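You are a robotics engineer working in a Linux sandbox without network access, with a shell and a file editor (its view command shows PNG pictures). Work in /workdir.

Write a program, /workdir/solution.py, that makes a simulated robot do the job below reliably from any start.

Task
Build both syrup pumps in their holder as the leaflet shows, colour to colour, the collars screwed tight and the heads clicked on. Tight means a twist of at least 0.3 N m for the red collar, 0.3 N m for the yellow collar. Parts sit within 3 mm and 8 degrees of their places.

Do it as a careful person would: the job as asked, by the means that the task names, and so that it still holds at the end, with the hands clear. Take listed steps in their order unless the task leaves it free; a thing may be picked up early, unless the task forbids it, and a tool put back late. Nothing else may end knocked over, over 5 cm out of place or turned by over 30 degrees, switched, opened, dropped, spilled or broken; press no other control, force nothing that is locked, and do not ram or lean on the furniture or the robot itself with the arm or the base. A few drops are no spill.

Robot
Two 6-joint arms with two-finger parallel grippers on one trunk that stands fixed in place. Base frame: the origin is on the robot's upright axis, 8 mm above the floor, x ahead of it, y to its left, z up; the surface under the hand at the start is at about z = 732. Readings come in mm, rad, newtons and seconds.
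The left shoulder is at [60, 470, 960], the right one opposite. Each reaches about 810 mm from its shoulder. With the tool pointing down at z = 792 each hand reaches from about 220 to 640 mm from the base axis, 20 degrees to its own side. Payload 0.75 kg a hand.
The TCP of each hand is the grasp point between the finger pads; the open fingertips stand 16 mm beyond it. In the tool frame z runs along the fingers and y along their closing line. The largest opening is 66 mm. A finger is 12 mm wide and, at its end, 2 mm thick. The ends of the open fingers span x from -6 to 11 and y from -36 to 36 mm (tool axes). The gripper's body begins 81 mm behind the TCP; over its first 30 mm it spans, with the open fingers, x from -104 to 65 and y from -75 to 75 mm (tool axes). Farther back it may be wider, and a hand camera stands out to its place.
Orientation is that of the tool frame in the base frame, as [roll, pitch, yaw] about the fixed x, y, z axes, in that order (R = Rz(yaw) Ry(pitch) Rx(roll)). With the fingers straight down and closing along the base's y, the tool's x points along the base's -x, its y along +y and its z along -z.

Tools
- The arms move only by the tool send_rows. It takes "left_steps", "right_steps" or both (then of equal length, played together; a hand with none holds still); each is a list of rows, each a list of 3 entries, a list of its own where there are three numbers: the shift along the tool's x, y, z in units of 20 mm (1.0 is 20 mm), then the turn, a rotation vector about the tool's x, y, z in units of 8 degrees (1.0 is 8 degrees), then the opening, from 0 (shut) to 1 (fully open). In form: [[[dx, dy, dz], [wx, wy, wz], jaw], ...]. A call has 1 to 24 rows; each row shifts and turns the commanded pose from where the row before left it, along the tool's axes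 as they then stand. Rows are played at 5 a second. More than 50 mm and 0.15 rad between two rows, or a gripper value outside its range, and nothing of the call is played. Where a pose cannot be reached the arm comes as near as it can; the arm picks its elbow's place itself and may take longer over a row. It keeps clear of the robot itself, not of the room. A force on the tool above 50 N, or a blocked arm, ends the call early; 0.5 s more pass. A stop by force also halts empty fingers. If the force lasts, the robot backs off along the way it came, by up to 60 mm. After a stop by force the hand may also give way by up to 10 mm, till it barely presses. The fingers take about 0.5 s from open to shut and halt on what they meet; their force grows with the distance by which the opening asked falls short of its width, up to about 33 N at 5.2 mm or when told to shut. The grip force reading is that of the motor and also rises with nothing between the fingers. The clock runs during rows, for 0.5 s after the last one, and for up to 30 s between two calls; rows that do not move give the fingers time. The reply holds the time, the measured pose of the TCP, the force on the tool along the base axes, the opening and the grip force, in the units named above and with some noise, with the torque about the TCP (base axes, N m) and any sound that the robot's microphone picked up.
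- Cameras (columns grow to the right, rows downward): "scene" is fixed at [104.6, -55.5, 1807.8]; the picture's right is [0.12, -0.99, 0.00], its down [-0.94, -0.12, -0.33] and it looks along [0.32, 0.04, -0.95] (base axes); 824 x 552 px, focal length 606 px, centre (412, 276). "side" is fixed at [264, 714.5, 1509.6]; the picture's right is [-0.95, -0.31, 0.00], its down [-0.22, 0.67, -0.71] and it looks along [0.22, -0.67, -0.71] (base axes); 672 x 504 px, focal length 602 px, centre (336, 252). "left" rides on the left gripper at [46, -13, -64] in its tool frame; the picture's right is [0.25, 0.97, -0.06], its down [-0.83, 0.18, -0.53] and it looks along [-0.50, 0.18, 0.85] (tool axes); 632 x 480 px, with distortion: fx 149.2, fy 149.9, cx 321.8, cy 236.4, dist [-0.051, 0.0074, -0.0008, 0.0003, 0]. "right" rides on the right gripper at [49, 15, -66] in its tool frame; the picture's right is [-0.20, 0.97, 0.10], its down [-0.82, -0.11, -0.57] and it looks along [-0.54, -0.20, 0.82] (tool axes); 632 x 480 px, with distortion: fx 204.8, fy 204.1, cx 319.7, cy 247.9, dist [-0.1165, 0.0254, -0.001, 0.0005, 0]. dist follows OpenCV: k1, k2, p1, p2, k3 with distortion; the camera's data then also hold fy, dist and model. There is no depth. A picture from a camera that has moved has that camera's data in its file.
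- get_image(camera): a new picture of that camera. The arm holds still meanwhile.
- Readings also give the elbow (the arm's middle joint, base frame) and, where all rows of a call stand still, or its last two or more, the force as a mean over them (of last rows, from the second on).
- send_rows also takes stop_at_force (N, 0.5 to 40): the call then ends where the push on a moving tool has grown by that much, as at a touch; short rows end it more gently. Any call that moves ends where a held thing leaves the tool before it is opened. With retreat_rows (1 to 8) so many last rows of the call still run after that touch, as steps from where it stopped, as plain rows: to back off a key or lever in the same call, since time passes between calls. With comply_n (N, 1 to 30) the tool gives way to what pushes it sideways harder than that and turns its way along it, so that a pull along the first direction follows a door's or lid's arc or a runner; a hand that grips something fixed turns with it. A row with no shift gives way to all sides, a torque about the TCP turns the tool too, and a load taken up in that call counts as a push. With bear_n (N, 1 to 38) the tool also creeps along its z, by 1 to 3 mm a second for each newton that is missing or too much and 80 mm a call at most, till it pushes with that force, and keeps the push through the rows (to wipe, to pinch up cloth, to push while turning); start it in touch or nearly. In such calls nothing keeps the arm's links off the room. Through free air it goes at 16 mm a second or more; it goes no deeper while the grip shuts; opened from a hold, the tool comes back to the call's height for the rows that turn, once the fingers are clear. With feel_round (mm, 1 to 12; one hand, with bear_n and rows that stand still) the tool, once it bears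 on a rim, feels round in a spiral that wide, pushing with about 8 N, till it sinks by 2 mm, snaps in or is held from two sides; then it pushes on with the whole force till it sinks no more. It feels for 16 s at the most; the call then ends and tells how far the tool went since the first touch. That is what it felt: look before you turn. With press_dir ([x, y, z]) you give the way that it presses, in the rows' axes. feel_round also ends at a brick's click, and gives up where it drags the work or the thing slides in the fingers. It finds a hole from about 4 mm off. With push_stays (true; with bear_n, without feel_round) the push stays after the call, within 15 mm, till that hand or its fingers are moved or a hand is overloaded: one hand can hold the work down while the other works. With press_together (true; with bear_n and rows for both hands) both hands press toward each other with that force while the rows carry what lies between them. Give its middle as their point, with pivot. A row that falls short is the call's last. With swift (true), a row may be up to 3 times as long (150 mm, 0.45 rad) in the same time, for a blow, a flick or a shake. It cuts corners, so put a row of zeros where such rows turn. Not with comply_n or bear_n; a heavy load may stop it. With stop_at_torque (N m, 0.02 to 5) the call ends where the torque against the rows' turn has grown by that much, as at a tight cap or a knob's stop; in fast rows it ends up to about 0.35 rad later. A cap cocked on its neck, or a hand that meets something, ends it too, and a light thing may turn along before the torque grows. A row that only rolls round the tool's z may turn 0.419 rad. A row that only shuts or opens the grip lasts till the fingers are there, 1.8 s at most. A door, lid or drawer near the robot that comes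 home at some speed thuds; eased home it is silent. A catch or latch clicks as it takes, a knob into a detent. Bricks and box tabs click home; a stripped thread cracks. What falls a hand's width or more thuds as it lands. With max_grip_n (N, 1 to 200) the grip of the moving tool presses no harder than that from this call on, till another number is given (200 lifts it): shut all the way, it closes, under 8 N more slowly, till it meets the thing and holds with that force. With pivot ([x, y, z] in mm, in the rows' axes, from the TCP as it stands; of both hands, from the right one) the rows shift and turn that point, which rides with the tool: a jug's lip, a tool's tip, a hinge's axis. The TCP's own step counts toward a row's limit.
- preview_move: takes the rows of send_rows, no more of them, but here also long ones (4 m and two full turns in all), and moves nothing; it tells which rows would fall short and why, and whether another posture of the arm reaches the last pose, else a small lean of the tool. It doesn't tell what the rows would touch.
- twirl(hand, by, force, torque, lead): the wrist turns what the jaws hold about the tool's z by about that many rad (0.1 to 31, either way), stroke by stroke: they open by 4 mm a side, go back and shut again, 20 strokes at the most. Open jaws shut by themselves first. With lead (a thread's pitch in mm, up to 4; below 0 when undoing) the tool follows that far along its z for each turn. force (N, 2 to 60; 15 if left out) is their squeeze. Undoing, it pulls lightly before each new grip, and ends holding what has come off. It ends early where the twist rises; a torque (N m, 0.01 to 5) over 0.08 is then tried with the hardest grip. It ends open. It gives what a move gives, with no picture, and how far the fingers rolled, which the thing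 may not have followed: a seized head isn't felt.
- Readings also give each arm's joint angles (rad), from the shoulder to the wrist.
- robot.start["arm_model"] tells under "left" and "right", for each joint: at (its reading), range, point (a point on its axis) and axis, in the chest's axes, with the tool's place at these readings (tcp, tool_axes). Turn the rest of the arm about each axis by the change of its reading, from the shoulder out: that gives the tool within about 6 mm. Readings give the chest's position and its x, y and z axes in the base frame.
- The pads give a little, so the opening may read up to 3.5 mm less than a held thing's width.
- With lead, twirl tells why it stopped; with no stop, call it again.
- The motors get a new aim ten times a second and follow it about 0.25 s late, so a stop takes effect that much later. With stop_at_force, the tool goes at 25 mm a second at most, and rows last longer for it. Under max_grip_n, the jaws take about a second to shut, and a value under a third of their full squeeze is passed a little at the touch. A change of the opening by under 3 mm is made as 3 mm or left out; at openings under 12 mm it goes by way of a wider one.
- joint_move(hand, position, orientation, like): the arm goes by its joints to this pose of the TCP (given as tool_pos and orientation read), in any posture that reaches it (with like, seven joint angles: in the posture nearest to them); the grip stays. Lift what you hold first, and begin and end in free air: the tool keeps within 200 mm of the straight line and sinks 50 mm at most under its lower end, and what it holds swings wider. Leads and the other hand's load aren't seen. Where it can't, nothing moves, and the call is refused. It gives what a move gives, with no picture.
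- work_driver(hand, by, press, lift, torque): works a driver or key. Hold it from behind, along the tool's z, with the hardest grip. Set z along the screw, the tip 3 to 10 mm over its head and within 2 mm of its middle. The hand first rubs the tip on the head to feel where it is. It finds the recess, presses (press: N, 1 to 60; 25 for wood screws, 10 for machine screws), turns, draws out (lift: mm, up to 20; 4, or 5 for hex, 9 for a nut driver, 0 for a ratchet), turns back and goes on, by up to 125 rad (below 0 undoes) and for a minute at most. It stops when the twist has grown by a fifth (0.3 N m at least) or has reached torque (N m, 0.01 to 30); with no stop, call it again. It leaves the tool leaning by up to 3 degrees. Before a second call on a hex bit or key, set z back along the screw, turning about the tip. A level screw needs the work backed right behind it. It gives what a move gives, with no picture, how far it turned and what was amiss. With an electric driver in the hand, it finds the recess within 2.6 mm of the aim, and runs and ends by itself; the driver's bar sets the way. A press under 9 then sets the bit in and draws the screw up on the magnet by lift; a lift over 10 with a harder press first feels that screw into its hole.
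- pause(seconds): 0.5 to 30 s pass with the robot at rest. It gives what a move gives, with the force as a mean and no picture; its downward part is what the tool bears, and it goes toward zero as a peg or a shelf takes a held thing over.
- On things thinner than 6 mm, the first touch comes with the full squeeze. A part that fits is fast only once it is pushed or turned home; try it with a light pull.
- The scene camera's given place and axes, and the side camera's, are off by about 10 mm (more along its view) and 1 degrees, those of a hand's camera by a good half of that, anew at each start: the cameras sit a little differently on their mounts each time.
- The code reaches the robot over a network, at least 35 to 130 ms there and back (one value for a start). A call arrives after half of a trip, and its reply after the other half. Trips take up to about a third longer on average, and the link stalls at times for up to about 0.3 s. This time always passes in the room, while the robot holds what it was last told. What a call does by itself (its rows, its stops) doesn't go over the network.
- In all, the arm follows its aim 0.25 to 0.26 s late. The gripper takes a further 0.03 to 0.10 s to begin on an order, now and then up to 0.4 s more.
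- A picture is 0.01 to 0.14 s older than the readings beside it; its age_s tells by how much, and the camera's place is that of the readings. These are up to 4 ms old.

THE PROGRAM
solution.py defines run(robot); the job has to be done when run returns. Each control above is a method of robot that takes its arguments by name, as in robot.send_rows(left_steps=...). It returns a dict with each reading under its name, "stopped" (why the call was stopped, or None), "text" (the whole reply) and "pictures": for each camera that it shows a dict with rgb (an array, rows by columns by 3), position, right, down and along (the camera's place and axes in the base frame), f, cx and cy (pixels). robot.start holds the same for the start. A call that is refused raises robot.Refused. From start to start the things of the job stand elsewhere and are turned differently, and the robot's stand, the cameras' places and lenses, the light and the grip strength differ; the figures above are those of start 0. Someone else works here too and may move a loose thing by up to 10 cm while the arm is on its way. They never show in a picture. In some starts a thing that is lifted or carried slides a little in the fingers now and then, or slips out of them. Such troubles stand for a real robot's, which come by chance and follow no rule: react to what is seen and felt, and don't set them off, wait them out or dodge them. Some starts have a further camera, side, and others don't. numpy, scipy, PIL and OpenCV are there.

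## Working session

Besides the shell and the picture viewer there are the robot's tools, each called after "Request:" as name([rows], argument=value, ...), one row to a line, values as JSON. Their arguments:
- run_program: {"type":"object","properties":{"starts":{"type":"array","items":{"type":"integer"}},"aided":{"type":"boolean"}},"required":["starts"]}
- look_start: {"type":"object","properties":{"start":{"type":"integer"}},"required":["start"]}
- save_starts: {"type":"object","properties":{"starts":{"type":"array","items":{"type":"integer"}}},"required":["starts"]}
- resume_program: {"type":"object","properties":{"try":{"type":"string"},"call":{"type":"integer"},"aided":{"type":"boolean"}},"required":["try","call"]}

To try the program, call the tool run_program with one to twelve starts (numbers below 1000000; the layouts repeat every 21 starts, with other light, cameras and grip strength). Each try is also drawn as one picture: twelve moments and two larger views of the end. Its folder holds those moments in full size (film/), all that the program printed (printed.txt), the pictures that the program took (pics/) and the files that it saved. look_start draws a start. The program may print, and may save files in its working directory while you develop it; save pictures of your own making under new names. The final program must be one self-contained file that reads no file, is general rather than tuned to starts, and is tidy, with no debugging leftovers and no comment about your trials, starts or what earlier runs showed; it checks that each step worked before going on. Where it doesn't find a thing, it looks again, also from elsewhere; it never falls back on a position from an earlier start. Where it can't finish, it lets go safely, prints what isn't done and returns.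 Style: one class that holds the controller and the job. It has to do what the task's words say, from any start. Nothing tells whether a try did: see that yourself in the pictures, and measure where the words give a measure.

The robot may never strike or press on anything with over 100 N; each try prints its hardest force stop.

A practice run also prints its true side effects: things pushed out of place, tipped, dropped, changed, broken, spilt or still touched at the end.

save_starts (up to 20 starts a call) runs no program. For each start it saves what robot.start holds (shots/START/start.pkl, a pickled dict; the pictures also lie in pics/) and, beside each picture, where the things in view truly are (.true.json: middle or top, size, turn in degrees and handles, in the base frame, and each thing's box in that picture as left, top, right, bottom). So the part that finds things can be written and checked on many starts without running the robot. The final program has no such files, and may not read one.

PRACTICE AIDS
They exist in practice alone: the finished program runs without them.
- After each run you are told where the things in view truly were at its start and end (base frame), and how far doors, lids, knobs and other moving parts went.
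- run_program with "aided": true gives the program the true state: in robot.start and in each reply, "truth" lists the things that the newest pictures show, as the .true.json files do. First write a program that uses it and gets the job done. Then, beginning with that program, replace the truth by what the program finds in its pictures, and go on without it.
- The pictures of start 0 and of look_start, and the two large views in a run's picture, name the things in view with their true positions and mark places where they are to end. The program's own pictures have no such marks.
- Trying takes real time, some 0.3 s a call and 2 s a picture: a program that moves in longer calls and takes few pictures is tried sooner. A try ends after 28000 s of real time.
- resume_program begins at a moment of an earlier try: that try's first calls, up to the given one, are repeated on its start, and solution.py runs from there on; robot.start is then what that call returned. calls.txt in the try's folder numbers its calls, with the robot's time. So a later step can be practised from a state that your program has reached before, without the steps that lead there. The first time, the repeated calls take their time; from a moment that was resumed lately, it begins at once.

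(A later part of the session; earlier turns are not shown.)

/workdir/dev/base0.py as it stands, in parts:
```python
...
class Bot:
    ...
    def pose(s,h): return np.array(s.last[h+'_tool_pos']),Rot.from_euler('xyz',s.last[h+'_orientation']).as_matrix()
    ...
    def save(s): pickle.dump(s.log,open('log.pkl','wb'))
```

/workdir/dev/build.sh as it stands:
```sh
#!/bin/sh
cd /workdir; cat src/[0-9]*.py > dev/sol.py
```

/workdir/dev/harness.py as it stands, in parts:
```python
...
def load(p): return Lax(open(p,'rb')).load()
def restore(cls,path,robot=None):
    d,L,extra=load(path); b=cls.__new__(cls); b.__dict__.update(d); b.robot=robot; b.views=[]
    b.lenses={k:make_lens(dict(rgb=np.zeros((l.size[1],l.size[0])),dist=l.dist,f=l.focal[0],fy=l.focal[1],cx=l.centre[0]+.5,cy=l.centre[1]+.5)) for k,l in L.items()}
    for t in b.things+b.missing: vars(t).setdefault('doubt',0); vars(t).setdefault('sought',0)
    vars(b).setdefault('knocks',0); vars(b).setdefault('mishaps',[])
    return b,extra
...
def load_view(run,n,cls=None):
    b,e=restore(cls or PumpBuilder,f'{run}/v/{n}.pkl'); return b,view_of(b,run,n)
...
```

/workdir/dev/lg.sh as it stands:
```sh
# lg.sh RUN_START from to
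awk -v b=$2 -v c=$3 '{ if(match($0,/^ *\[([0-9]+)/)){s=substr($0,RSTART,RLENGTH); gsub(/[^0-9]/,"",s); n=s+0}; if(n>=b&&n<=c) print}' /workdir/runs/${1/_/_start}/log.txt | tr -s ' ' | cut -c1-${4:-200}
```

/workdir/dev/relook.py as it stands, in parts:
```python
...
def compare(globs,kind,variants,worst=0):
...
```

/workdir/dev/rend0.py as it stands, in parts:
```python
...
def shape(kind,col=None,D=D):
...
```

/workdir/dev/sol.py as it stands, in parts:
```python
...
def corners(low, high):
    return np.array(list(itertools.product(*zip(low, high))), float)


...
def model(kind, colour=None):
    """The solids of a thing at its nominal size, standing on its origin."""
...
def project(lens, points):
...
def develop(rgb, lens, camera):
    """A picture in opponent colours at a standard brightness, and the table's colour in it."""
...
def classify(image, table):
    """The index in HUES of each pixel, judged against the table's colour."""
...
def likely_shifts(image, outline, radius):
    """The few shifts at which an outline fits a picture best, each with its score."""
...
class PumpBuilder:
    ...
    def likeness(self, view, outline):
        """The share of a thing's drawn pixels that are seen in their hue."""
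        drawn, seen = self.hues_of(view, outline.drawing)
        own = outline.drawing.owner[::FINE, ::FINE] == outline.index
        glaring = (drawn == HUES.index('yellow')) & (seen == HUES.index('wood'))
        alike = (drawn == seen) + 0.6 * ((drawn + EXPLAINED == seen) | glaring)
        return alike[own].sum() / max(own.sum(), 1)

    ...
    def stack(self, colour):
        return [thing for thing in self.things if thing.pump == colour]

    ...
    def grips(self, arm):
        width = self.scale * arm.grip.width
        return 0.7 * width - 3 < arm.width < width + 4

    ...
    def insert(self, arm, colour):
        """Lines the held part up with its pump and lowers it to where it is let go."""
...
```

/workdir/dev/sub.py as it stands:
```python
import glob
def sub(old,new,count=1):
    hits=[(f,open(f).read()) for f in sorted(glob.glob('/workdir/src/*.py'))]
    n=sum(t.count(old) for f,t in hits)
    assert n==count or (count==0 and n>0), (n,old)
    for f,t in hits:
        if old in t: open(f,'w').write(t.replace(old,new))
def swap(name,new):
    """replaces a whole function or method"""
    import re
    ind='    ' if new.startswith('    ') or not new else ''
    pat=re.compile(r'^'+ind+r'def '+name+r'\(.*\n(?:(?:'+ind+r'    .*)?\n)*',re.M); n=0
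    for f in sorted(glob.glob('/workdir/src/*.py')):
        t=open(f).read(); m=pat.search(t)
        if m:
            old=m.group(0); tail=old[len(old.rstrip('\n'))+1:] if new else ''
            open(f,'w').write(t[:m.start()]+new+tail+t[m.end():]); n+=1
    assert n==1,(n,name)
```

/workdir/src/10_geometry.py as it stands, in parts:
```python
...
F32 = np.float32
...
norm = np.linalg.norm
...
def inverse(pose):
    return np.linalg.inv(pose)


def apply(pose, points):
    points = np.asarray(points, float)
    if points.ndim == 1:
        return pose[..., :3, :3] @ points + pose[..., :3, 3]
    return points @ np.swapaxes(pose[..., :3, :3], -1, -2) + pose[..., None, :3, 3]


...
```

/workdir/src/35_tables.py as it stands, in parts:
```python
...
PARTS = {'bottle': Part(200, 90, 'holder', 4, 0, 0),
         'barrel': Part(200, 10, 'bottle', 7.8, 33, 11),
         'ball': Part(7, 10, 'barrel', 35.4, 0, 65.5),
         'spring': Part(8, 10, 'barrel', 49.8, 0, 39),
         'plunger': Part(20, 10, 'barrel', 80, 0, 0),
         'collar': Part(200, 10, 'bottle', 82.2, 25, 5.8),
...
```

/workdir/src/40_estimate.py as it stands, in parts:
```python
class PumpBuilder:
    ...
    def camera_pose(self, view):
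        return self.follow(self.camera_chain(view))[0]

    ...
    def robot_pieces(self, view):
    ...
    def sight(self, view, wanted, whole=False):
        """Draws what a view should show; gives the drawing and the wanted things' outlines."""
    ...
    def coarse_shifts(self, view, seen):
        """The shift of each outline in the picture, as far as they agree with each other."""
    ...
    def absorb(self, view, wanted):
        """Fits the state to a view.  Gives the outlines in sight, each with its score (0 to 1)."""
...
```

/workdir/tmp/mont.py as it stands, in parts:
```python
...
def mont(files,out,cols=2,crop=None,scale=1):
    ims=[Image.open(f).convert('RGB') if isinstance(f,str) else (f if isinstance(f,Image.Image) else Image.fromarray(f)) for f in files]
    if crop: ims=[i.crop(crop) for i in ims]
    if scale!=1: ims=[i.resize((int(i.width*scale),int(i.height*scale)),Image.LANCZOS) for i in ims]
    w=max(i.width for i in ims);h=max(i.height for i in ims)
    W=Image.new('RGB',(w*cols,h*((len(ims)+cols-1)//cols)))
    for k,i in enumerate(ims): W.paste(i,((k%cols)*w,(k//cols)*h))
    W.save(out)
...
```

Request:
run_program(starts=[106,87,88,89,90,91], aided=true)

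```text
start 106: the program ran to its end; ended at 1129 s after 767 calls; force stops 0; side effects: none; picture: runs/041_start106/film.png
truly, at the start (base frame, mm): strawberry bottle middle [451.0, 210.0, 795.0], turned 5.0 degrees; pump barrel middle [500.0, 324.0, 797.0], turned 1.0 degrees; pump spring middle [533.0, 413.0, 761.0], turned -178.0 degrees; pump plunger middle [415.0, 128.0, 773.0], turned 13.0 degrees; mango bottle middle [377.0, -530.0, 795.0], turned 2.0 degrees; pump barrel middle [612.0, -251.0, 797.0], turned -127.0 degrees; valve ball middle [490.0, -215.0, 772.0], turned -90.0 degrees; pump spring middle [632.0, 40.0, 761.0], turned 121.0 degrees; pump plunger middle [348.0, -346.0, 773.0], turned 149.0 degrees; red collar middle [658.0, 145.0, 760.0], turned 152.0 degrees; red pump head middle [315.0, -102.0, 757.0], turned 60.0 degrees; yellow collar middle [735.0, -407.0, 760.0], turned -1.0 degrees; yellow pump head middle [405.0, -69.0, 757.0], turned -154.0 degrees; drying rack middle [490.0, -306.0, 763.0], turned -90.0 degrees
truly, at the end (base frame, mm): strawberry bottle middle [521.0, 20.0, 800.0], turned -7.0 degrees; pump barrel middle [521.0, 19.0, 810.0], turned -68.0 degrees; pump plunger middle [521.0, 20.0, 871.0], turned -20.0 degrees; mango bottle middle [509.0, -86.0, 800.0], turned 82.0 degrees; pump barrel middle [509.0, -86.0, 810.0], turned -104.0 degrees; valve ball middle [509.0, -86.0, 802.0], turned 32.0 degrees; pump spring middle [509.0, -86.0, 827.0], turned 112.0 degrees; pump plunger middle [509.0, -86.0, 871.0], turned 93.0 degrees; red collar middle [521.0, 20.0, 852.0], turned 135.0 degrees; red pump head middle [507.0, 21.0, 900.0], turned -97.0 degrees; yellow collar middle [509.0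, -86.0, 852.0], turned 39.0 degrees; yellow pump head middle [495.0, -84.0, 900.0], turned -97.0 degrees; drying rack middle [490.0, -306.0, 763.0], turned -90.0 degrees

start 87: the program ran to its end; ended at 1124 s after 761 calls; force stops 0; side effects: none; picture: runs/041_start87/film.png
truly, at the start (base frame, mm): strawberry bottle middle [358.0, 122.0, 799.0], turned -21.0 degrees; pump barrel middle [563.0, 433.0, 801.0], turned -19.0 degrees; valve ball middle [593.0, 138.0, 776.0], turned -96.0 degrees; pump spring middle [413.0, 209.0, 765.0], turned -98.0 degrees; pump plunger middle [500.0, 359.0, 777.0], turned -28.0 degrees; mango bottle middle [488.0, -220.0, 799.0], turned 54.0 degrees; pump barrel middle [494.0, -303.0, 801.0], turned 129.0 degrees; valve ball middle [609.0, -175.0, 776.0], turned -73.0 degrees; pump spring middle [409.0, -249.0, 765.0], turned 19.0 degrees; pump plunger middle [682.0, -344.0, 787.0], turned 1.0 degrees; red collar middle [609.0, -19.0, 764.0], turned 32.0 degrees; red pump head middle [367.0, 5.0, 761.0], turned -123.0 degrees; yellow collar middle [415.0, -411.0, 764.0], turned 68.0 degrees; yellow pump head middle [459.0, 302.0, 761.0], turned 38.0 degrees; drying rack middle [634.0, -260.0, 767.0], turned -73.0 degrees
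truly, at the end (base frame, mm): strawberry bottle middle [522.0, 49.0, 803.0], turned 3.0 degrees; pump barrel middle [522.0, 49.0, 813.0], turned -83.0 degrees; pump spring middle [522.0, 50.0, 830.0], turned -155.0 degrees; pump plunger middle [522.0, 49.0, 873.0], turned -94.0 degrees; mango bottle middle [526.0, -56.0, 803.0], turned 92.0 degrees; pump barrel middle [526.0, -56.0, 813.0], turned 178.0 degrees; pump spring middle [525.0, -56.0, 830.0], turned 70.0 degrees; pump plunger middle [526.0, -56.0, 873.0], turned 38.0 degrees; red collar middle [522.0, 49.0, 854.0], turned -95.0 degrees; red pump head middle [508.0, 48.0, 901.0], turned -88.0 degrees; yellow collar middle [526.0, -56.0, 854.0], turned -170.0 degrees; yellow pump head middle [512.0, -56.0, 901.0], turned -89.0 degrees

start 88: the program ran to its end; ended at 1169 s after 776 calls; force stops 0; side effects: none; picture: runs/041_start88/film.png
truly, at the start (base frame, mm): strawberry bottle middle [310.0, 298.0, 779.0], turned 16.0 degrees; pump barrel middle [390.0, 170.0, 781.0], turned -108.0 degrees; valve ball middle [457.0, 285.0, 758.0], turned -83.0 degrees; pump spring middle [575.0, 332.0, 748.0], turned 48.0 degrees; pump plunger middle [438.0, 307.0, 769.0], turned 14.0 degrees; mango bottle middle [353.0, -298.0, 779.0], turned -103.0 degrees; pump barrel middle [679.0, -257.0, 781.0], turned 79.0 degrees; valve ball middle [515.0, -136.0, 758.0], turned -74.0 degrees; pump spring middle [657.0, -158.0, 748.0], turned -37.0 degrees; pump plunger middle [557.0, 102.0, 759.0], turned -114.0 degrees; red collar middle [414.0, -99.0, 747.0], turned 7.0 degrees; red pump head middle [318.0, 18.0, 745.0], turned -179.0 degrees; yellow collar middle [620.0, -105.0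, 747.0], turned -94.0 degrees; yellow pump head middle [327.0, 430.0, 745.0], turned 33.0 degrees; drying rack middle [447.0, 365.0, 750.0], turned -83.0 degrees
truly, at the end (base frame, mm): strawberry bottle middle [477.0, 136.0, 783.0], turned 6.0 degrees; pump barrel middle [478.0, 137.0, 793.0], turned -113.0 degrees; valve ball middle [478.0, 137.0, 785.0], turned 19.0 degrees; pump spring middle [477.0, 136.0, 808.0], turned -6.0 degrees; pump plunger middle [477.0, 137.0, 847.0], turned -15.0 degrees; mango bottle middle [487.0, 40.0, 783.0], turned 6.0 degrees; pump barrel middle [487.0, 40.0, 792.0], turned 107.0 degrees; pump spring middle [487.0, 41.0, 808.0], turned -26.0 degrees; pump plunger middle [487.0, 40.0, 847.0], turned -47.0 degrees; red collar middle [477.0, 136.0, 830.0], turned 40.0 degrees; red pump head middle [465.0, 135.0, 873.0], turned -84.0 degrees; yellow collar middle [487.0, 40.0, 830.0], turned -95.0 degrees; yellow pump head middle [474.0, 39.0, 873.0], turned -85.0 degrees; drying rack middle [447.0, 365.0, 750.0], turned -83.0 degrees

start 89: the program ran to its end; ended at 1191 s after 791 calls; force stops 0; side effects: none; picture: runs/041_start89/film.png
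truly, at the start (base frame, mm): strawberry bottle middle [389.0, 389.0, 782.0], turned 128.0 degrees; pump barrel middle [727.0, 142.0, 784.0], turned 68.0 degrees; pump spring middle [565.0, 469.0, 749.0], turned 34.0 degrees; pump plunger middle [607.0, 460.0, 760.0], turned 144.0 degrees; mango bottle middle [524.0, -207.0, 782.0], turned -4.0 degrees; pump barrel middle [651.0, -77.0, 784.0], turned -3.0 degrees; valve ball middle [712.0, -169.0, 760.0], turned -108.0 degrees; pump spring middle [540.0, -422.0, 749.0], turned -109.0 degrees; pump plunger middle [437.0, 95.0, 760.0], turned -142.0 degrees; red collar middle [376.0, -23.0, 748.0], turned 113.0 degrees; red pump head middle [474.0, 216.0, 745.0], turned 144.0 degrees; yellow collar middle [305.0, -330.0, 748.0], turned 11.0 degrees; yellow pump head middle [451.0, -87.0, 745.0], turned -153.0 degrees
truly, at the end (base frame, mm): strawberry bottle middle [565.0, 88.0, 786.0], turned 176.0 degrees; pump barrel middle [565.0, 89.0, 797.0], turned 22.0 degrees; pump spring middle [565.0, 89.0, 814.0], turned 42.0 degrees; pump plunger middle [565.0, 88.0, 856.0], turned 141.0 degrees; mango bottle middle [557.0, -16.0, 786.0], turned 86.0 degrees; pump barrel middle [557.0, -16.0, 797.0], turned 25.0 degrees; valve ball middle [557.0, -16.0, 788.0], turned -71.0 degrees; pump spring middle [557.0, -17.0, 814.0], turned -157.0 degrees; pump plunger middle [557.0, -17.0, 857.0], turned -146.0 degrees; red collar middle [565.0, 88.0, 837.0], turned 19.0 degrees; red pump head middle [551.0, 89.0, 884.0], turned -94.0 degrees; yellow collar middle [557.0, -16.0, 838.0], turned 144.0 degrees; yellow pump head middle [543.0, -16.0, 885.0], turned -93.0 degrees

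start 90: the program ran to its end; ended at 1238 s after 813 calls; force stops 0; side effects: none; picture: runs/041_start90/film.png
truly, at the start (base frame, mm): strawberry bottle middle [373.0, 405.0, 778.0], turned 115.0 degrees; pump barrel middle [563.0, 201.0, 780.0], turned -81.0 degrees; valve ball middle [454.0, 229.0, 757.0], turned -98.0 degrees; pump spring middle [510.0, 184.0, 748.0], turned -105.0 degrees; pump plunger middle [285.0, 71.0, 758.0], turned -78.0 degrees; mango bottle middle [421.0, -404.0, 778.0], turned -47.0 degrees; pump barrel middle [348.0, -125.0, 780.0], turned 107.0 degrees; valve ball middle [613.0, -89.0, 757.0], turned -98.0 degrees; pump spring middle [526.0, -81.0, 742.0], turned 16.0 degrees; pump plunger middle [472.0, -274.0, 758.0], turned 142.0 degrees; red collar middle [416.0, -30.0, 747.0], turned -176.0 degrees; red pump head middle [236.0, 118.0, 744.0], turned 123.0 degrees; yellow collar middle [344.0, 27.0, 747.0], turned -54.0 degrees; yellow pump head middle [602.0, 14.0, 744.0], turned 22.0 degrees; drying rack middle [465.0, 308.0, 750.0], turned -98.0 degrees; drying rack middle [601.0, -168.0, 750.0], turned -98.0 degrees
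truly, at the end (base frame, mm): strawberry bottle middle [469.0, 83.0, 782.0], turned 95.0 degrees; pump barrel middle [468.0, 82.0, 791.0], turned -97.0 degrees; pump spring middle [469.0, 83.0, 806.0], turned -97.0 degrees; pump plunger middle [468.0, 82.0, 844.0], turned -59.0 degrees; mango bottle middle [476.0, -11.0, 782.0], turned -86.0 degrees; pump barrel middle [475.0, -11.0, 791.0], turned 69.0 degrees; valve ball middle [475.0, -11.0, 783.0], turned -70.0 degrees; pump spring middle [475.0, -11.0, 806.0], turned 67.0 degrees; pump plunger middle [476.0, -10.0, 844.0], turned 121.0 degrees; red collar middle [469.0, 83.0, 827.0], turned -8.0 degrees; red pump head middle [456.0, 81.0, 869.0], turned -85.0 degrees; yellow collar middle [476.0, -11.0, 827.0], turned 134.0 degrees; yellow pump head middle [463.0, -12.0, 869.0], turned -85.0 degrees; drying rack middle [465.0, 308.0, 750.0], turned -98.0 degrees

start 91: the program ran to its end; ended at 1132 s after 793 calls; force stops 0; side effects: none; picture: runs/041_start91/film.png
truly, at the start (base frame, mm): strawberry bottle middle [324.0, 260.0, 784.0], turned -90.0 degrees; pump barrel middle [663.0, 456.0, 786.0], turned 86.0 degrees; pump spring middle [576.0, 131.0, 754.0], turned -10.0 degrees; pump plunger middle [288.0, 502.0, 764.0], turned 24.0 degrees; mango bottle middle [453.0, -130.0, 784.0], turned 47.0 degrees; pump barrel middle [372.0, 86.0, 786.0], turned -161.0 degrees; valve ball middle [571.0, -94.0, 764.0], turned -78.0 degrees; pump spring middle [563.0, -304.0, 754.0], turned -175.0 degrees; pump plunger middle [482.0, 32.0, 768.0], turned 99.0 degrees; red collar middle [361.0, 365.0, 753.0], turned -70.0 degrees; red pump head middle [363.0, 187.0, 750.0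], turned 0.0 degrees; yellow collar middle [362.0, -317.0, 753.0], turned -115.0 degrees; yellow pump head middle [329.0, 13.0, 750.0], turned 116.0 degrees; drying rack middle [477.0, 356.0, 756.0], turned -67.0 degrees
truly, at the end (base frame, mm): strawberry bottle middle [484.0, 124.0, 788.0], turned -86.0 degrees; pump barrel middle [493.0, 30.0, 797.0], turned 45.0 degrees; pump spring middle [484.0, 123.0, 812.0], turned 35.0 degrees; pump plunger middle [484.0, 124.0, 851.0], turned -106.0 degrees; mango bottle middle [493.0, 31.0, 788.0], turned 5.0 degrees; pump barrel middle [484.0, 123.0, 797.0], turned -146.0 degrees; valve ball middle [493.0, 30.0, 790.0], turned -47.0 degrees; pump spring middle [493.0, 30.0, 812.0], turned -173.0 degrees; pump plunger middle [493.0, 30.0, 851.0], turned 150.0 degrees; red collar middle [484.0, 124.0, 834.0], turned -136.0 degrees; red pump head middle [471.0, 122.0, 876.0], turned -84.0 degrees; yellow collar middle [493.0, 31.0, 834.0], turned 82.0 degrees; yellow pump head middle [480.0, 29.0, 876.0], turned -85.0 degrees; drying rack middle [477.0, 356.0, 756.0], turned -67.0 degrees
```

```bash
cd /workdir; cp dev/sol.py solution.py; python dev/summ.py 041 14
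```

```text
===== 041_start87 [757 1107s] END cpu 112 MB 449

===== 041_start88 [772 1154s] END cpu 106 MB 425
-- [196 333s] ball yellow 1
   [207 351s] look1 0.00 [0.0, 0.0, 0.0] ball at [ 521.9 -131.1 43.7] ax [-0.1 0.3] ERR [-5.9 -5. -1. ] moved 0.0 0.0
-- [227 380s] spring red 1
   [231 394s] look1 0.00 [0.0, 0.0, 0.0] spring at [578.3 338.2 -0.4] ax [ 0. -0.] ERR [ -4.3 -65.2 -0.3] moved 0.0 0.0
   [231 394s] red spring: the spring is not where it was seen; trying again
-- [232 396s] spring red 2
   [232 396s] !! look_for spring [578. 338. -0.]
-- [279 485s] spring yellow 1
   [309 524s] look2 0.00 [0.0, 0.0, 0.0] spring at [491.6 46. 95.7] ax [0. 0.4] ERR [-4.6 -5.1 -1.3] moved 0.0 0.0
===== 041_start89 [788 1178s] END cpu 107 MB 460

===== 041_start90 [810 1226s] END cpu 115 MB 424
-- [245 418s] spring yellow 1
   [275 467s] yellow spring: the spring did not go in; trying again
===== 041_start91 [790 1120s] END cpu 113 MB 461
-- [286 456s] spring yellow 1
   [316 496s] look2 0.66 [0.48, 0.55, 0.66] spring at [491.6 22.7 94. ] ax [7.9 8.2] ERR [-0.5 4.4 -0.8] moved 4.6 10.8
   [316 496s] yellow spring: the spring did not go in; trying again
===== 041_start106 [764 1118s] END cpu 112 MB 420
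-- [177 300s] ball red 1
   [190 320s] look1 0.00 [0.0, 0.0, 0.0] ball at [563.3 158.1 44.1] ax [-0. 0.1] ERR [ 6.7 -4.1 2.7] moved 0.1 0.0
```

```bash
cd /workdir; export OPENBLAS_NUM_THREADS=1; bash dev/lg.sh 041_106 186 203 150;  bash dev/lg.sh 041_90 256 276 150; python dev/show.py 45 041_88:ball:207r,207p 041_106:ball:190r,190p 041_90:spring:274r,275r 041_91:spring:315r,316r
```

```text
[187 317s] settle [-0.6 0.1 -2.1] -> [ 0.1 -0.1 1.3] 3
[188 319s] grip 11.8 5.3
[190 320s] look1 0.00 [0.0, 0.0, 0.0] ball at [563.3 158.1 44.1] ax [-0. 0.1] ERR [ 6.7 -4.1 2.7] moved 0.1 0.0
[194 329s] look2 0.94 [0.94] ball at [519.1 23. 147.5] ax [ 0.3 -0. ] ERR [ 5.8 -4. 2.3] moved 0.6 0.2
[198 332s] look2 0.91 [0.91] ball at [516.4 24.9 123.4] ax [ 0.6 -0.4] ERR [ 5.5 -3.8 2.4] moved 0.3 0.1
[199 334s] settle [-0.9 1. 1.1] -> [0.1 0. 0. ] 1
[199 334s] lower xy [0.3 0.7]
[201 334s] look2 0.93 [0.93] ball at [517.2 23.7 122.1] ax [ 0.4 -0.1] ERR [ 5.8 -3.7 1.7] moved 0.2 0.1
[261 455s] look2 0.69 [0.69] spring at [494.8 -21.6 128. ] ax [-0.1 -0.9] ERR [-17.8 10.9 0.2] moved 1.0 1.1
[265 458s] look2 0.59 [0.59, 0.61, 0.62] spring at [492.2 -22. 106.1] ax [0.4 0.5] ERR [-18.3 10.9 0.1] moved 0.2 0.3
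[269 462s] settle [-1.2 -1.1 -1.5] -> [-0.1 0.4 0.8] 4
[273 467s] lower 8.9/3N 8.6/6N 8.3/8N -0.3/1N xy [-3.8 -1.9]
[275 467s] look2 0.56 [0.56, 0.58, 0.53] spring at [489.7 -22.6 93.8] ax [-0. -0.1] ERR [-17.7 10.6 0.5] moved 0.1 0.3
yellow spring: the spring did not go in; trying again
```

View /workdir/tmp/a.png

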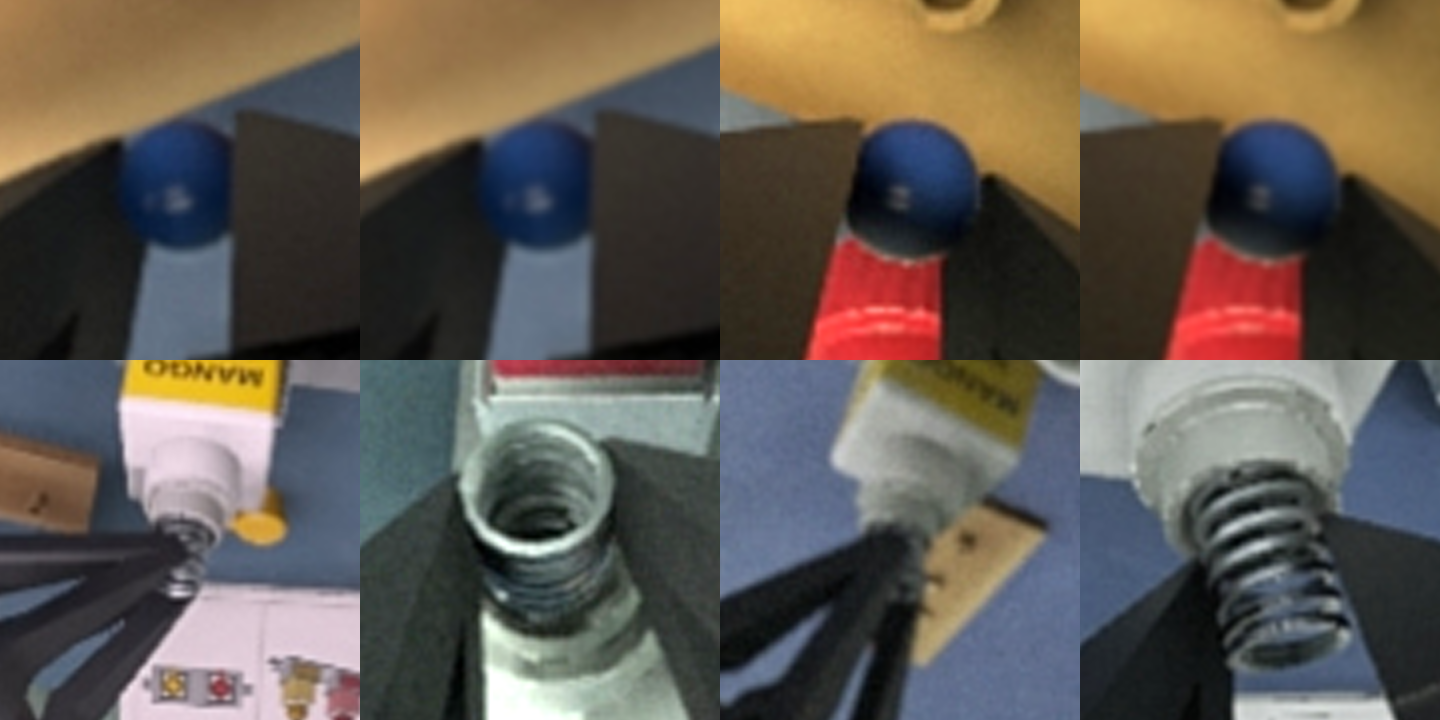

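```bash
cd /workdir; export OPENBLAS_NUM_THREADS=1; sed -n '151,285p' src/30_vision*; cat > tmp/d1.py <<'EOF'
import sys; sys.path[:0]=['/workdir/dev']
from harness import *
for run,n in (('runs/041_start88',207),('runs/041_start106',190)):
    b,v=load_view(run,n); t=[t for t in b.things if t.arm][0]; v.shaded=t
    print(t.pose[:3,3],np.sqrt(np.diag(b.cover)[t.slot]).round(2))
    d,seen=b.sight(v,[t]); print(d is None,[(o.length,o.pixels.mean(0)) for o in seen])
    if seen: print(likely_shifts(v.images[0],seen[0],20), b.coarse_shifts(v,seen))
    print([(o.score,b.likeness(v,o)) for o in b.absorb(v,[t])])
EOF
python tmp/d1.py
```

```text
def shade(rgb, mask, brightness):
    """Darkens a part of a drawing as far as the picture shows it to lie in shadow."""
    def coarse(image):
        return cv2.resize(F32(image), brightness.shape[::-1], interpolation=cv2.INTER_AREA)

    inside = cv2.erode(coarse(mask), np.ones((3, 3)))
    seen, drawn = (cv2.GaussianBlur(inside * image, (0, 0), 7) + 0.1
                   for image in (brightness, coarse(rgb).mean(2)))
    rgb[mask] *= cv2.resize(np.clip(seen / drawn, 0.3, 1), mask.shape[::-1])[mask, None]


def draw(view, items, up, low, high):
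    """Ray-casts items (model, pose from the camera, size, shaded) over a box of pixels."""
    rays = view.lens.rays[FINE * low[1]:FINE * high[1], FINE * low[0]:FINE * high[0]]
    depth = np.full(rays.shape[:2], np.inf, F32)
    owner = np.full(rays.shape[:2], -1, np.int8)
    rgb = np.empty(rays.shape, F32)
    rgb[:] = TABLE_PAINT
    casters = {'hull': cast_hull, 'sphere': cast_sphere, 'tube': cast_tube}

    def window(points):
        start, end = (np.clip(pixel_box(view.lens, points, 2), low, high) - low) * FINE
        return np.s_[start[1]:end[1], start[0]:end[0]] if (end > start).all() else None

    for index, (shape, pose, size, _) in enumerate(items):
        if len(shape.solids) > 1 and window(apply(pose, size * shape.box)) is None:
            continue
        for solid in shape.solids:
            part = window(apply(pose, size * solid.points))
            if part is None:
                continue
            axes = pose[:3, :3] @ solid.pose[:3, :3]
            eye = -apply(pose, size * solid.pose[:3, 3]) @ axes / size
            with np.errstate(all='ignore'):
                near, facing = casters[solid.form](solid, eye.astype(F32),
                                                   cv2.transform(rays[part], axes.T / size),
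                                                   (up @ axes).astype(F32))
            hit = near < depth[part]
            depth[part][hit], owner[part][hit] = near[hit], index
            rgb[part][hit] = np.outer(0.72 + 0.28 * facing[hit], F32(PAINT[solid.paint]))
    for index in np.flatnonzero([shaded for *_, shaded in items]):
        shade(rgb, owner == index, view.images[0][low[1]:high[1], low[0]:high[0], 0])
    image = cv2.transform(cv2.resize(rgb, tuple(high - low), interpolation=cv2.INTER_AREA),
                          OPPONENT * view.table / TABLE_PAINT)
    image = cv2.GaussianBlur(image, (0, 0), 0.9)
    return Record(low=low, depth=depth, owner=owner, rgb=rgb, images=(image, tint(image)))


def outlines(lens, drawing, modes):
    """For the first items of a drawing, points on their unhidden edges (or None).

    An item's mode tells whether it is matched in the plain picture (0) or in the tinted one (1).
    """
    depth, owner, rgb = drawing.depth, drawing.owner, drawing.rgb
    height, width = depth.shape
    found = []
    for dy, dx in ((0, 1), (1, 0)):
        step = cv2.transform(cv2.absdiff(rgb[dy:, dx:], rgb[:height - dy, :width - dx]),
                             np.ones((1, 3)))
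        y, x = np.nonzero(step > 25)
        behind = depth[y, x] > depth[y + dy, x + dx]
        shade = ((owner[y, x] == owner[y + dy, x + dx])
                 & (step[y, x] < 0.7 * (rgb[y, x] + rgb[y + dy, x + dx]).sum(1) / 2))
        found.append(np.c_[x + dx * behind, y + dy * behind, x + dx / 2, y + dy / 2, shade])
    found = np.random.default_rng(0).permutation(np.vstack(found))
    found = found[((found[:, :2] > 6 * FINE)
                   & (found[:, :2] < np.array([width, height]) - 7 * FINE)).all(1)]
    columns, rows = found[:, :2].astype(int).T
    slopes = {mode: gradients(drawing.images[mode]) for mode in set(modes)}
    result = []
    for index, mode in enumerate(modes):
        mine = np.flatnonzero(owner[rows, columns] == index)
        x, y = columns[mine], rows[mine]
        free = np.ones(len(mine), bool)
        for dx, dy in itertools.product((-3 * FINE, 0, 3 * FINE), repeat=2):
            other = owner[y + dy, x + dx]
            free &= (other == index) | (depth[y + dy, x + dx] > depth[y, x] - 3)
        chosen = mine[free][:240]
        if len(chosen) < 16:
            result.append(None)
            continue
        pixels = (found[chosen, 2:4] + 0.5) / FINE - 0.5
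        gx, gy = np.split(sample(slopes[mode], pixels[None])[0], 2, axis=1)
        angle = 0.5 * np.arctan2(2 * (gx * gy).sum(1), (gx * gx - gy * gy).sum(1))
        pixels = pixels + drawing.low
        result.append(Record(
            pixels=pixels, normals=np.c_[np.cos(angle), np.sin(angle)], slopes=np.c_[gx, gy],
            points=unproject(lens, pixels) * depth[rows[chosen], columns[chosen], None],
            trust=1 - 0.75 * found[chosen, 4], length=free.sum() / FINE / 1.27, mode=mode))
    return result


def likely_shifts(image, outline, radius):
    """The few shifts at which an outline fits a picture best, each with its score."""
    spots = np.round(outline.pixels[:110]).astype(int)
    low, high = spots.min(0) - radius, spots.max(0) + radius + 1
    field = gradients(sample(image, np.dstack(np.meshgrid(*map(np.arange, low, high)))))
    field /= np.sqrt((field * field).sum(2, keepdims=True) + 16)
    strength = norm(outline.slopes[:110], axis=1) + 1e-6
    weights = np.minimum(strength, 12) * outline.trust[:110]
    span = 2 * radius + 1
    score = sum(field[y:y + span, x:x + span] @ (slope * weight) for (x, y), slope, weight
                in zip(spots - low - radius, outline.slopes, weights / weights.sum() / strength))
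    y, x = np.nonzero((score >= cv2.dilate(score, np.ones((5, 5)))) & (score > 0.2))
    return [(np.array([x[k], y[k]]) - radius, score[y[k], x[k]])
            for k in np.argsort(-score[y, x])[:4]]


def agreeing_shifts(options, spread, worths):
    """Chooses at most one shift for each outline so that they suit their joint covariance."""
    pairs = [(k, offset, worths[k] * (score - 0.2))
             for k, shifts in enumerate(options) for offset, score in shifts]
    best_total, best = 0, {}
    for seed in sorted(pairs, key=lambda pair: -pair[2])[:6]:
        mean, cover, chosen, total, left = np.zeros(len(spread)), spread, {}, 0, [seed]
        while left:
            gains = []
            for k, offset, worth in left:
                own = slice(2 * k, 2 * k + 2)
                distance = (offset - mean[own]) @ np.linalg.solve(cover[own, own],
                                                                  offset - mean[own])
                gains.append(worth - distance / 2 if distance < 20 else -1)
            if max(gains) <= 0:
                break
            k, offset, _ = left[np.argmax(gains)]
            own = slice(2 * k, 2 * k + 2)
            gain = cover[:, own] @ inverse(cover[own, own])
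            mean, cover = mean + gain @ (offset - mean[own]), cover - gain @ cover[own]
            chosen[k], total = offset, total + max(gains)
            left = [pair for pair in pairs if pair[0] not in chosen]
        if total > best_total:
            best_total, best = total, chosen
    return best


[ 6.96 -0.07 17.76] [0.91 1.57 0.77 0.04 0.05 0.11]
False []
[]
[ 7.51 -0.59 20.88] [1.06 1.53 0.77 0.04 0.05 0.09]
False []
[]
```

```bash
cd /workdir; export OPENBLAS_NUM_THREADS=1; cat > tmp/d2.py <<'EOF'
import sys; sys.path[:0]=['/workdir/dev']
from harness import *
ims=[]
for run,n in (('runs/041_start88',207),('runs/041_start106',190),('runs/041_start91',316),('runs/041_start90',275)):
    b,v=load_view(run,n); d,_=b.sight(v,[],True); P=b.things+b.robot_pieces(v)
    im=np.uint8(255*(v.rgb/255)**0.55).copy(); print(b.mounts[v.camera].pose[:3,3].round())
    for kind,col in (('finger',(0,255,0)),('knuckle',(255,0,255))):
        m=np.isin(d.owner[::2,::2],[i for i,p in enumerate(P) if p.kind==kind and p.arm.hand==v.camera])
        cv2.drawContours(im,cv2.findContours(np.uint8(m),cv2.RETR_LIST,cv2.CHAIN_APPROX_NONE)[0],-1,col,1)
    ims.append(im[140:])
mont(ims,'/workdir/tmp/a.png',2)
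EOF
python tmp/d2.py
```

```text
[ 35.  16. -60.]
[ 36. -16. -59.]
[ 50.  18. -76.]
[ 47.  -2. -67.]
```

View /workdir/tmp/a.png

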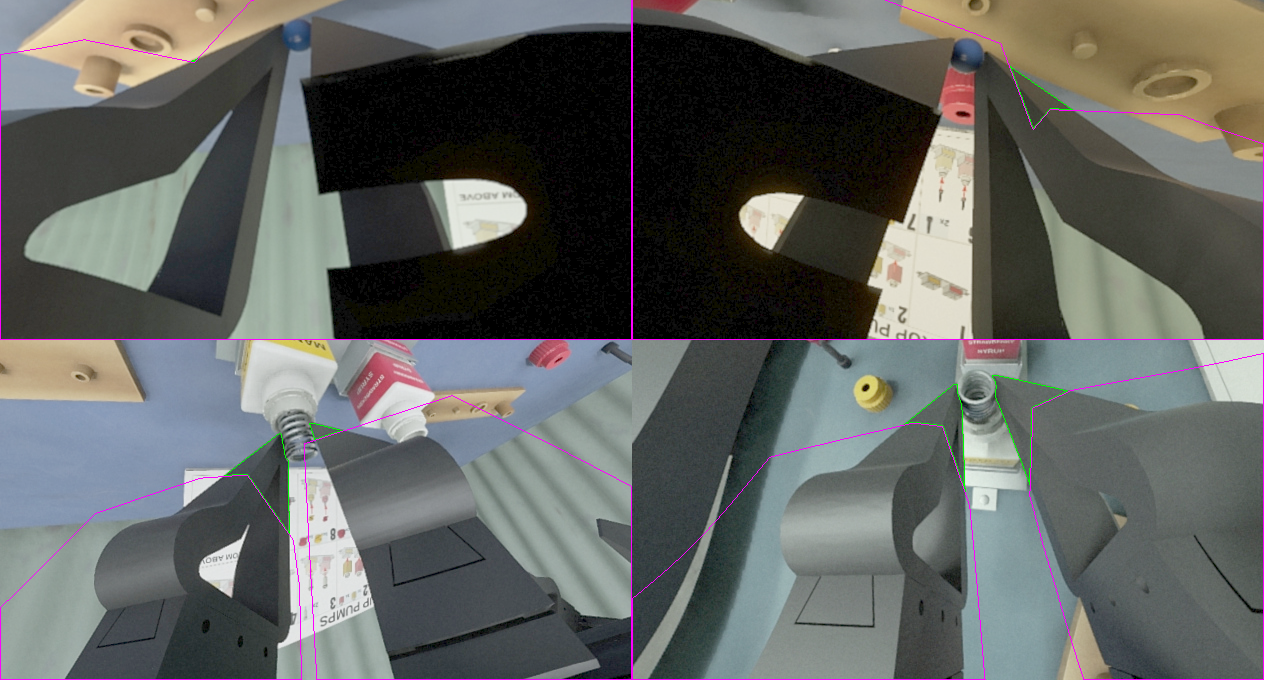

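```bash
cd /workdir; export OPENBLAS_NUM_THREADS=1; cat > tmp/d3.py <<'EOF'
import sys,glob; sys.path[:0]=['/workdir/dev']
from harness import *
xs,ys,zs=np.arange(0,34,1.),np.arange(0,42,1.),np.arange(-66,-14,2.)
G=np.stack(np.meshgrid(xs,ys,zs,indexing='ij'),-1); free=np.zeros(G.shape[:3]); seenc=np.zeros(G.shape[:3]); M=[]
for run in sorted(glob.glob('runs/03[5-9]*')+glob.glob('runs/041*')):
    ns=sorted(int(f[:-4]) for f in os.listdir(run+'/v') if f.endswith('jpg'))[20:]
    b,_=restore(PumpBuilder,f'{run}/v/{ns[-1]}.pkl'); fr={h:np.zeros(G.shape[:3]) for h in b.arms}; M+=[b.mounts[h].pose[:3,3] for h in b.arms]
    for n in ns[::2][:90]:
        e=load(f'{run}/v/{n}.pkl')[2]; h=e['camera']
        if h=='scene': continue
        rgb=cv2.imread(f'{run}/v/{n}.jpg')[...,::-1]; v=Record(lens=b.lenses[h],**e)
        im,tab=develop(rgb,v.lens,b.camera_pose(v)); hu=classify(im,tab)
        ok=cv2.erode(np.uint8((im[...,0]>150)|((hu<3)&(im[...,0]>55))|((hu==3)&(im[...,0]>95))),np.ones((3,3)))
        for side in (1,-1):
            p=apply(inverse(b.mounts[h].pose),((G+(0,e['widths'][h]/2,0))*(1,side,1)).reshape(len(xs),-1,3))
            fr[h]+=(cv2.remap(ok,F32(project(v.lens,p)),None,cv2.INTER_NEAREST)*(p[...,2]>8)).reshape(G.shape[:3])
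    for h in fr: free+=fr[h]>=3
np.save('tmp/free.npy',free); M=np.array(M); print(len(M),M.min(0),M.max(0))
solid=free<6
print('   y',*[f'{int(y):2d}' for y in ys[::2]])
for k,z in enumerate(zs): print(f'{int(z):4d}',*[f'{int(xs[solid[:,j,k]].max()):2d}' if solid[:,j,k].any() else ' .' for j in range(0,len(ys),2)])
EOF
timeout 560 python tmp/d3.py
```

```text
72 [ 35.08 -21.53 -78.07] [ 65.13  25.66 -50.06]
   y  0  2  4  6  8 10 12 14 16 18 20 22 24 26 28 30 32 34 36 38 40
 -66 32 31 25 29 29 29 27 26 25 24 23 33 33 33 33 33 33 33 33 33 33
 -64  .  . 19 28 28 28 27 26 25 24 23 22 33 33 33 33 33 33 33 33 33
 -62  .  .  . 12 27 28 27 26 24 23 22 21 20 19 18 33 33 33 33 33 33
 -60  .  .  .  8 30 30 29 27 26 24 23 21 20 19 18 16 15 13 33 33 33
 -58  .  .  .  5 32 32 31 30 29 28 26 25 24 22 20 16 14 14 11  9  8
 -56  .  .  .  3 32 32 32 31 30 29 28 27 26 25 23 20 16 12 11  7  8
 -54  .  .  .  1 32 32 31 31 30 30 29 28 27 26 24 21 19 17 11 13  7
 -52  .  .  .  1 32 32 31 31 30 30 29 28 28 27 25 22 20 16 16 14  8
 -50  .  .  .  2 30 30 30 30 30 29 29 28 28 27 25 23 20 19 16 14 10
 -48  .  .  . 22 28 28 29 29 29 29 28 28 28 27 26 23 21 18 17 14 12
 -46  .  .  . 23 27 27 27 27 27 27 27 27 27 26 25 24 21 20 16 13 13
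 -44  .  .  . 23 26 25 25 25 25 25 25 25 26 25 24 23 21 19 18 17 11
 -42  .  .  . 22 25 24 24 24 23 23 23 24 24 23 23 22 20 19 17 16 16
 -40  .  .  . 24 24 24 23 23 22 22 22 22 22 21 21 20 20 18 16 14 13
 -38  .  .  . 23 23 23 22 22 21 21 21 20 20 19 19 18 18 17 15 14 12
 -36  .  .  . 23 23 22 22 21 21 20 20 19 19 18 17 16 15 15 15 13 12
 -34  .  .  . 23 22 22 21 21 20 20 19 19 18 16 15 14 13 13 12 12 11
 -32  .  .  1 22 21 21 21 20 20 19 19 18 17 15 14 13 12 11 10 10  9
 -30  .  . 20 21 21 20 20 19 19 18 18 17 16 14 13 11 10  9  8  8  7
 -28  . 20 20 21 20 20 19 19 18 18 17 16 15 13 12 10  9  8  7  6  5
 -26  . 19 20 20 20 19 19 18 18 17 17 15 14 12 11  9  7  6  5  4  4
 -24  . 21 20 19 19 19 18 18 17 17 16 14 13 11 10  8  6  5  4  2  2
 -22 20 20 20 19 18 18 17 17 17 16 15 13 12 10  9  7  5  4  2  1  0
 -20 19 19 19 18 18 17 17 16 16 15 14 12 11  9  8  6  4  3  1  0  .
 -18 19 19 18 18 17 17 16 16 15 14 13 11 10  8  7  5  3  2  0  .  .
 -16 18 18 18 17 17 16 16 15 14 13 12 10  8  7  6  4  2  1  .  .  .
```

```bash
cd /workdir; export OPENBLAS_NUM_THREADS=1; cp dev/sol.py tmp/sol_041.py; cat > tmp/ed.py <<'EOF'
import sys,json; sys.path.insert(0,'/workdir/dev')
from sub import sub, swap
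sub('''corners((-18, 3, -28), (19, 24, -27.9)),
                             corners((-27, 4, -80), (31, 34, -42))] * (1, colour, 1), 'robot')]
''','''corners((-18, 4, -28), (18, 24, -27.9)),
                             corners((-27, 7, -80), (23, 34, -42)),
                             corners((-27, 7, -80), (29, 30, -53))] * (1, colour, 1), 'robot')]
''')
EOF
grep -q "(29, 30, -53)" src/20_shapes.py || python tmp/ed.py; sh dev/build.sh; python tmp/d2.py; cat dev/relook.py; cat dev/resurvey.py | head -30
```

```text
[ 35.  16. -60.]
[ 36. -16. -59.]
[ 50.  18. -76.]
[ 47.  -2. -67.]
"""replays logged looks under variants"""
import sys; sys.path.insert(0,'/workdir/dev')
from harness import *
import glob,sol
from multiprocessing import Pool
class RL(Dev):
    def snap(s,cam): return view_of(s,s.run,s.q.pop(0))
    def say(s,*a): pass
    def tr(s,t): return ''
def looks(globs,kind):
    out=[]
    for run in [r for g in globs for r in sorted(glob.glob('/workdir/runs/'+g))]:
        L=[]
        for l in open(run+'/log.txt'):
            m=re.match(r'\[(\d+) \d+s\]\s+look(\d) ([\d.]+) \[.*?\] (\w+) at \[(.*?)\].*ERR \[(.*?)\]',l)
            if m: L.append(Record(run=run,n=int(m[1]),k=int(m[2]),score=float(m[3]),kind=m[4],at=np.array(m[5].split(),float),err=np.array(m[6].split(),float)))
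        G=[x for x in L if x.score>.55 and x.kind not in('spring','head')]
        for x in L:
            if x.kind==kind and G:
                w=np.array([1/(30+norm(g.at-x.at))**2/(50+abs(g.n-x.n)) for g in G]); A=np.array([np.r_[1,(g.at-x.at)[:2]/100] for g in G]); w/=w.sum()
                x.gauge=np.linalg.solve(A.T*w@A+np.diag([0,.01,.01]),A.T*w@np.array([g.err for g in G]))[0]; out.append(x)
    return out
def replay(x):
    b,_=restore(RL,f'{x.run}/v/{x.n}.pkl'); b.run=x.run; b.q=list(range(x.n-x.k+1,x.n+1)); b.reply={'time_s':0}
    for t in b.things+b.missing: t.doubt=0
    t=min(b.all_of(x.kind),key=lambda t:norm(b.pose_of(t)[:3,3]-x.at)); s=b.look(t,*list(b.arms.values())[:x.k])
    return s,x.err-x.gauge-(b.pose_of(t)[:3,3]-x.at),('held' if t.arm else 'pump' if t.pump else 'loose')+str(x.k)
def compare(globs,kind,variants,worst=0):
    global job
    def job(x):
        R=[]
        for f in variants: f(); R.append(replay(x))
        return R
    X_=looks(globs,kind)
    with Pool(2) as p: R=p.map(job,X_)
    for c in sorted({r[0][2] for r in R}):
        S=np.array([[q[0] for q in r] for r in R if r[0][2]==c]); E=np.array([[norm(q[1][:2]) for q in r] for r in R if r[0][2]==c])
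        print(kind,c,len(S),'score p10',np.percentile(S,10,0),'p50',np.median(S,0),'| err p50',np.median(E,0).round(1),'p90',np.percentile(E,90,0).round(1))
    for x,r in sorted(zip(X_,R),key=lambda p:min(q[0] for q in p[1]))[:worst]: print('  ',x.run[14:],x.n,r[0][2],np.array([q[0] for q in r]),np.array([norm(q[1]) for q in r]).round(1))
"""replays the survey on saved views: resurvey.py RUNGLOB..."""
import sys; sys.path.insert(0,'/workdir/dev')
from harness import *
import glob
from multiprocessing import Pool
class Re(PumpBuilder):
    def take_command(s,a): pass
    def withdraw(s): pass
    def travel(s,*a): pass
    def rest(s,*a): pass
    def size_up(s,l,p,V):
        t0=time.time(); super().size_up(l,p,V); s.notes.append(f"W{420*l.size:.0f} {time.time()-t0:.0f}s")
    def sweep(s,spots): s.notes.append('SWEEP '+' '.join(t.kind for t in s.missing)); raise StopIteration
    def find(s,t,V,nd):
        r=super().find(t,V,nd); t.score=r; return r
    def snap(s,cam):
        d=s.queue[cam].pop(0)
        if isinstance(d,int): v=view_of(s,s.run,d)
        else: s.robot.cur=d; s.take_readings(dict(d['read'],text='')); v=super().snap(cam); v.rgb=d['rgb']
        s.V.append(v); return v
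def prepare(run,cls=Re):
    q={'scene':[],'left':[],'right':[],'side':[]}
    if os.path.exists(run+'/log.pkl'):
        L=pickle.load(open(run+'/log.pkl','rb')); b=cls(Fake(L)); ex=[t for d in L for t in d['truth']]
        for d in L: q[d['cam']].append(d)
    else:
        ns=sorted(int(f[:-4]) for f in os.listdir(run+'/v') if f.endswith('pkl'))[:17]; b,_=restore(cls,f'{run}/v/{ns[0]}.pkl'); ex=[]
        for n in ns: q[load(f'{run}/v/{n}.pkl')[2]['camera']].append(n)
    for t in b.missing: t.doubt=0
    b.queue=q; b.run=run; b.notes=[]; b.V=[]; return b,ex
```

View /workdir/tmp/a.png

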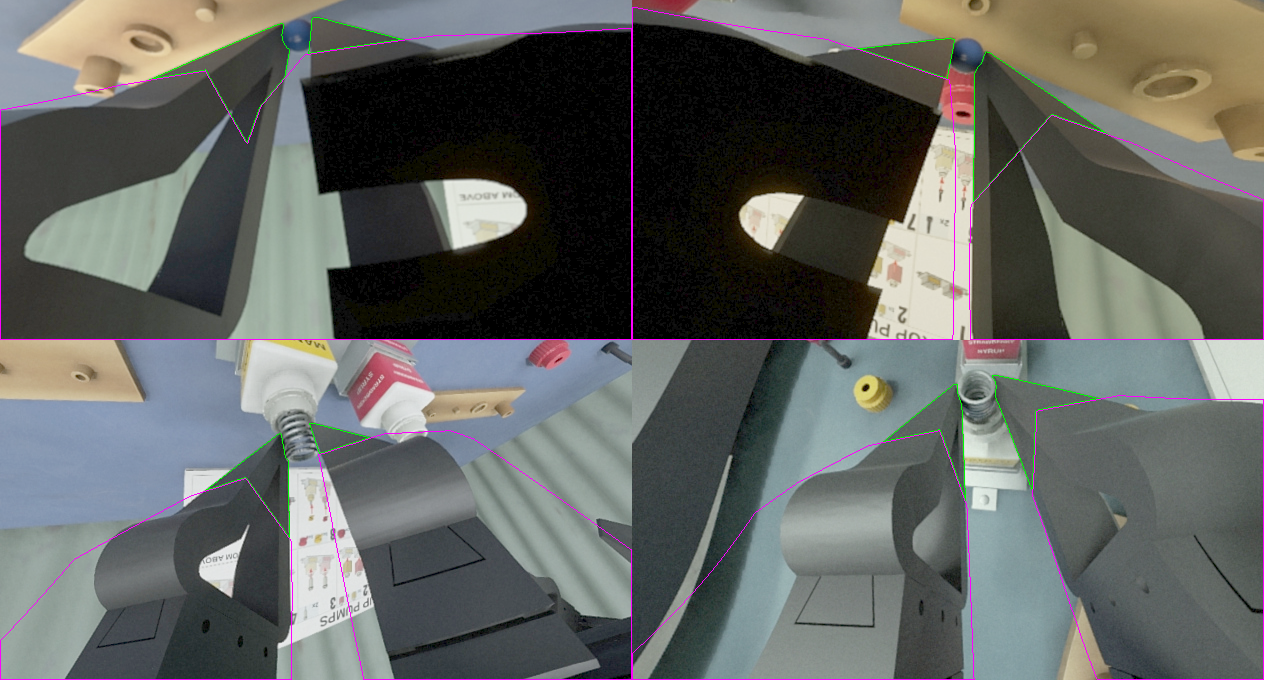

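```bash
cd /workdir; export OPENBLAS_NUM_THREADS=1; cat > tmp/ed.py <<'EOF'
import sys,json; sys.path.insert(0,'/workdir/dev')
from sub import sub, swap
sub('''Part = namedtuple('Part', 'force period on seat lead drop')
''','''# leeway: how far it may be off to the side, too high and tilted there.
Part = namedtuple('Part', 'force period on seat lead drop leeway', defaults=[(4, 4.5, 0.15)])
''')
sub("35.4, 0, 65.5)","35.4, 0, 65.5, (4, 7.5, np.pi))")
sub("49.8, 0, 39)","49.8, 0, 39, (6, 6.5, 0.3))")
sub("'barrel', 80, 0, 0)","'barrel', 80, 0, 0, (5, 10, 0.2))")
sub('''        leeway = 10 if thing.kind == 'plunger' else near + 3.5   # it sinks onto its spring unaided
        if not self.clicked and (norm(error[:2]) > 4 or error[2] > leeway
                                 or norm(error[3:5]) > 0.15 or not self.grips(arm)):
''','''        amiss = np.greater((norm(error[:2]), error[2], norm(error[3:5])), PARTS[thing.kind].leeway)
        if not self.clicked and (amiss.any() or not self.grips(arm)):
''')
EOF
python tmp/ed.py; sh dev/build.sh; cat > tmp/cmp3.py <<'EOF'
import sys; sys.path[:0]=['/workdir/dev','/workdir/tmp']
from relook import *
import sol_041
K={s:sol.model('knuckle',s) for s in(1,-1)}; new={s:list(K[s].solids) for s in K}
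def old_():
    for s in K: K[s].solids=sol_041.model('knuckle',s).solids
def new_():
    for s in K: K[s].solids=new[s]
for kind in sys.argv[1:]: compare(['041*','037*'],kind,[old_,new_],3)
EOF
timeout 570 python tmp/cmp3.py ball spring
```

```text
ball held1 24 score p10 [0.44 0.53] p50 [0.75 0.75] | err p50 [0.2 0.2] p90 [0.4 0.5]
ball held2 72 score p10 [0.54 0.54] p50 [0.71 0.7 ] | err p50 [0.3 0.3] p90 [0.6 0.6]
ball loose1 48 score p10 [0.55 0.55] p50 [0.78 0.79] | err p50 [0.1 0.1] p90 [0.2 0.2]
   041_start106 190 held1 [0.   0.72] [0.8 0.8]
   041_start88 207 held1 [0.  0.9] [0.4 0.4]
   041_start89 223 held1 [0.42 0.42] [1. 1.]
spring held1 25 score p10 [0.53 0.48] p50 [0.61 0.61] | err p50 [0.8 0.8] p90 [1.4 1.7]
spring held2 80 score p10 [0.45 0.44] p50 [0.6  0.59] | err p50 [0.6 0.7] p90 [1.2 1.3]
spring loose1 51 score p10 [0.57 0.59] p50 [0.76 0.76] | err p50 [0.6 0.6] p90 [1. 1.]
spring loose2 1 score p10 [0.71 0.7 ] p50 [0.71 0.7 ] | err p50 [0.8 0.9] p90 [0.8 0.9]
   041_start88 231 loose1 [0. 0.] [59.8 59.8]
   041_start88 309 held2 [0.   0.59] [0.9 0.7]
   041_start106 296 held2 [0.45 0.29] [0.8 0.8]
```

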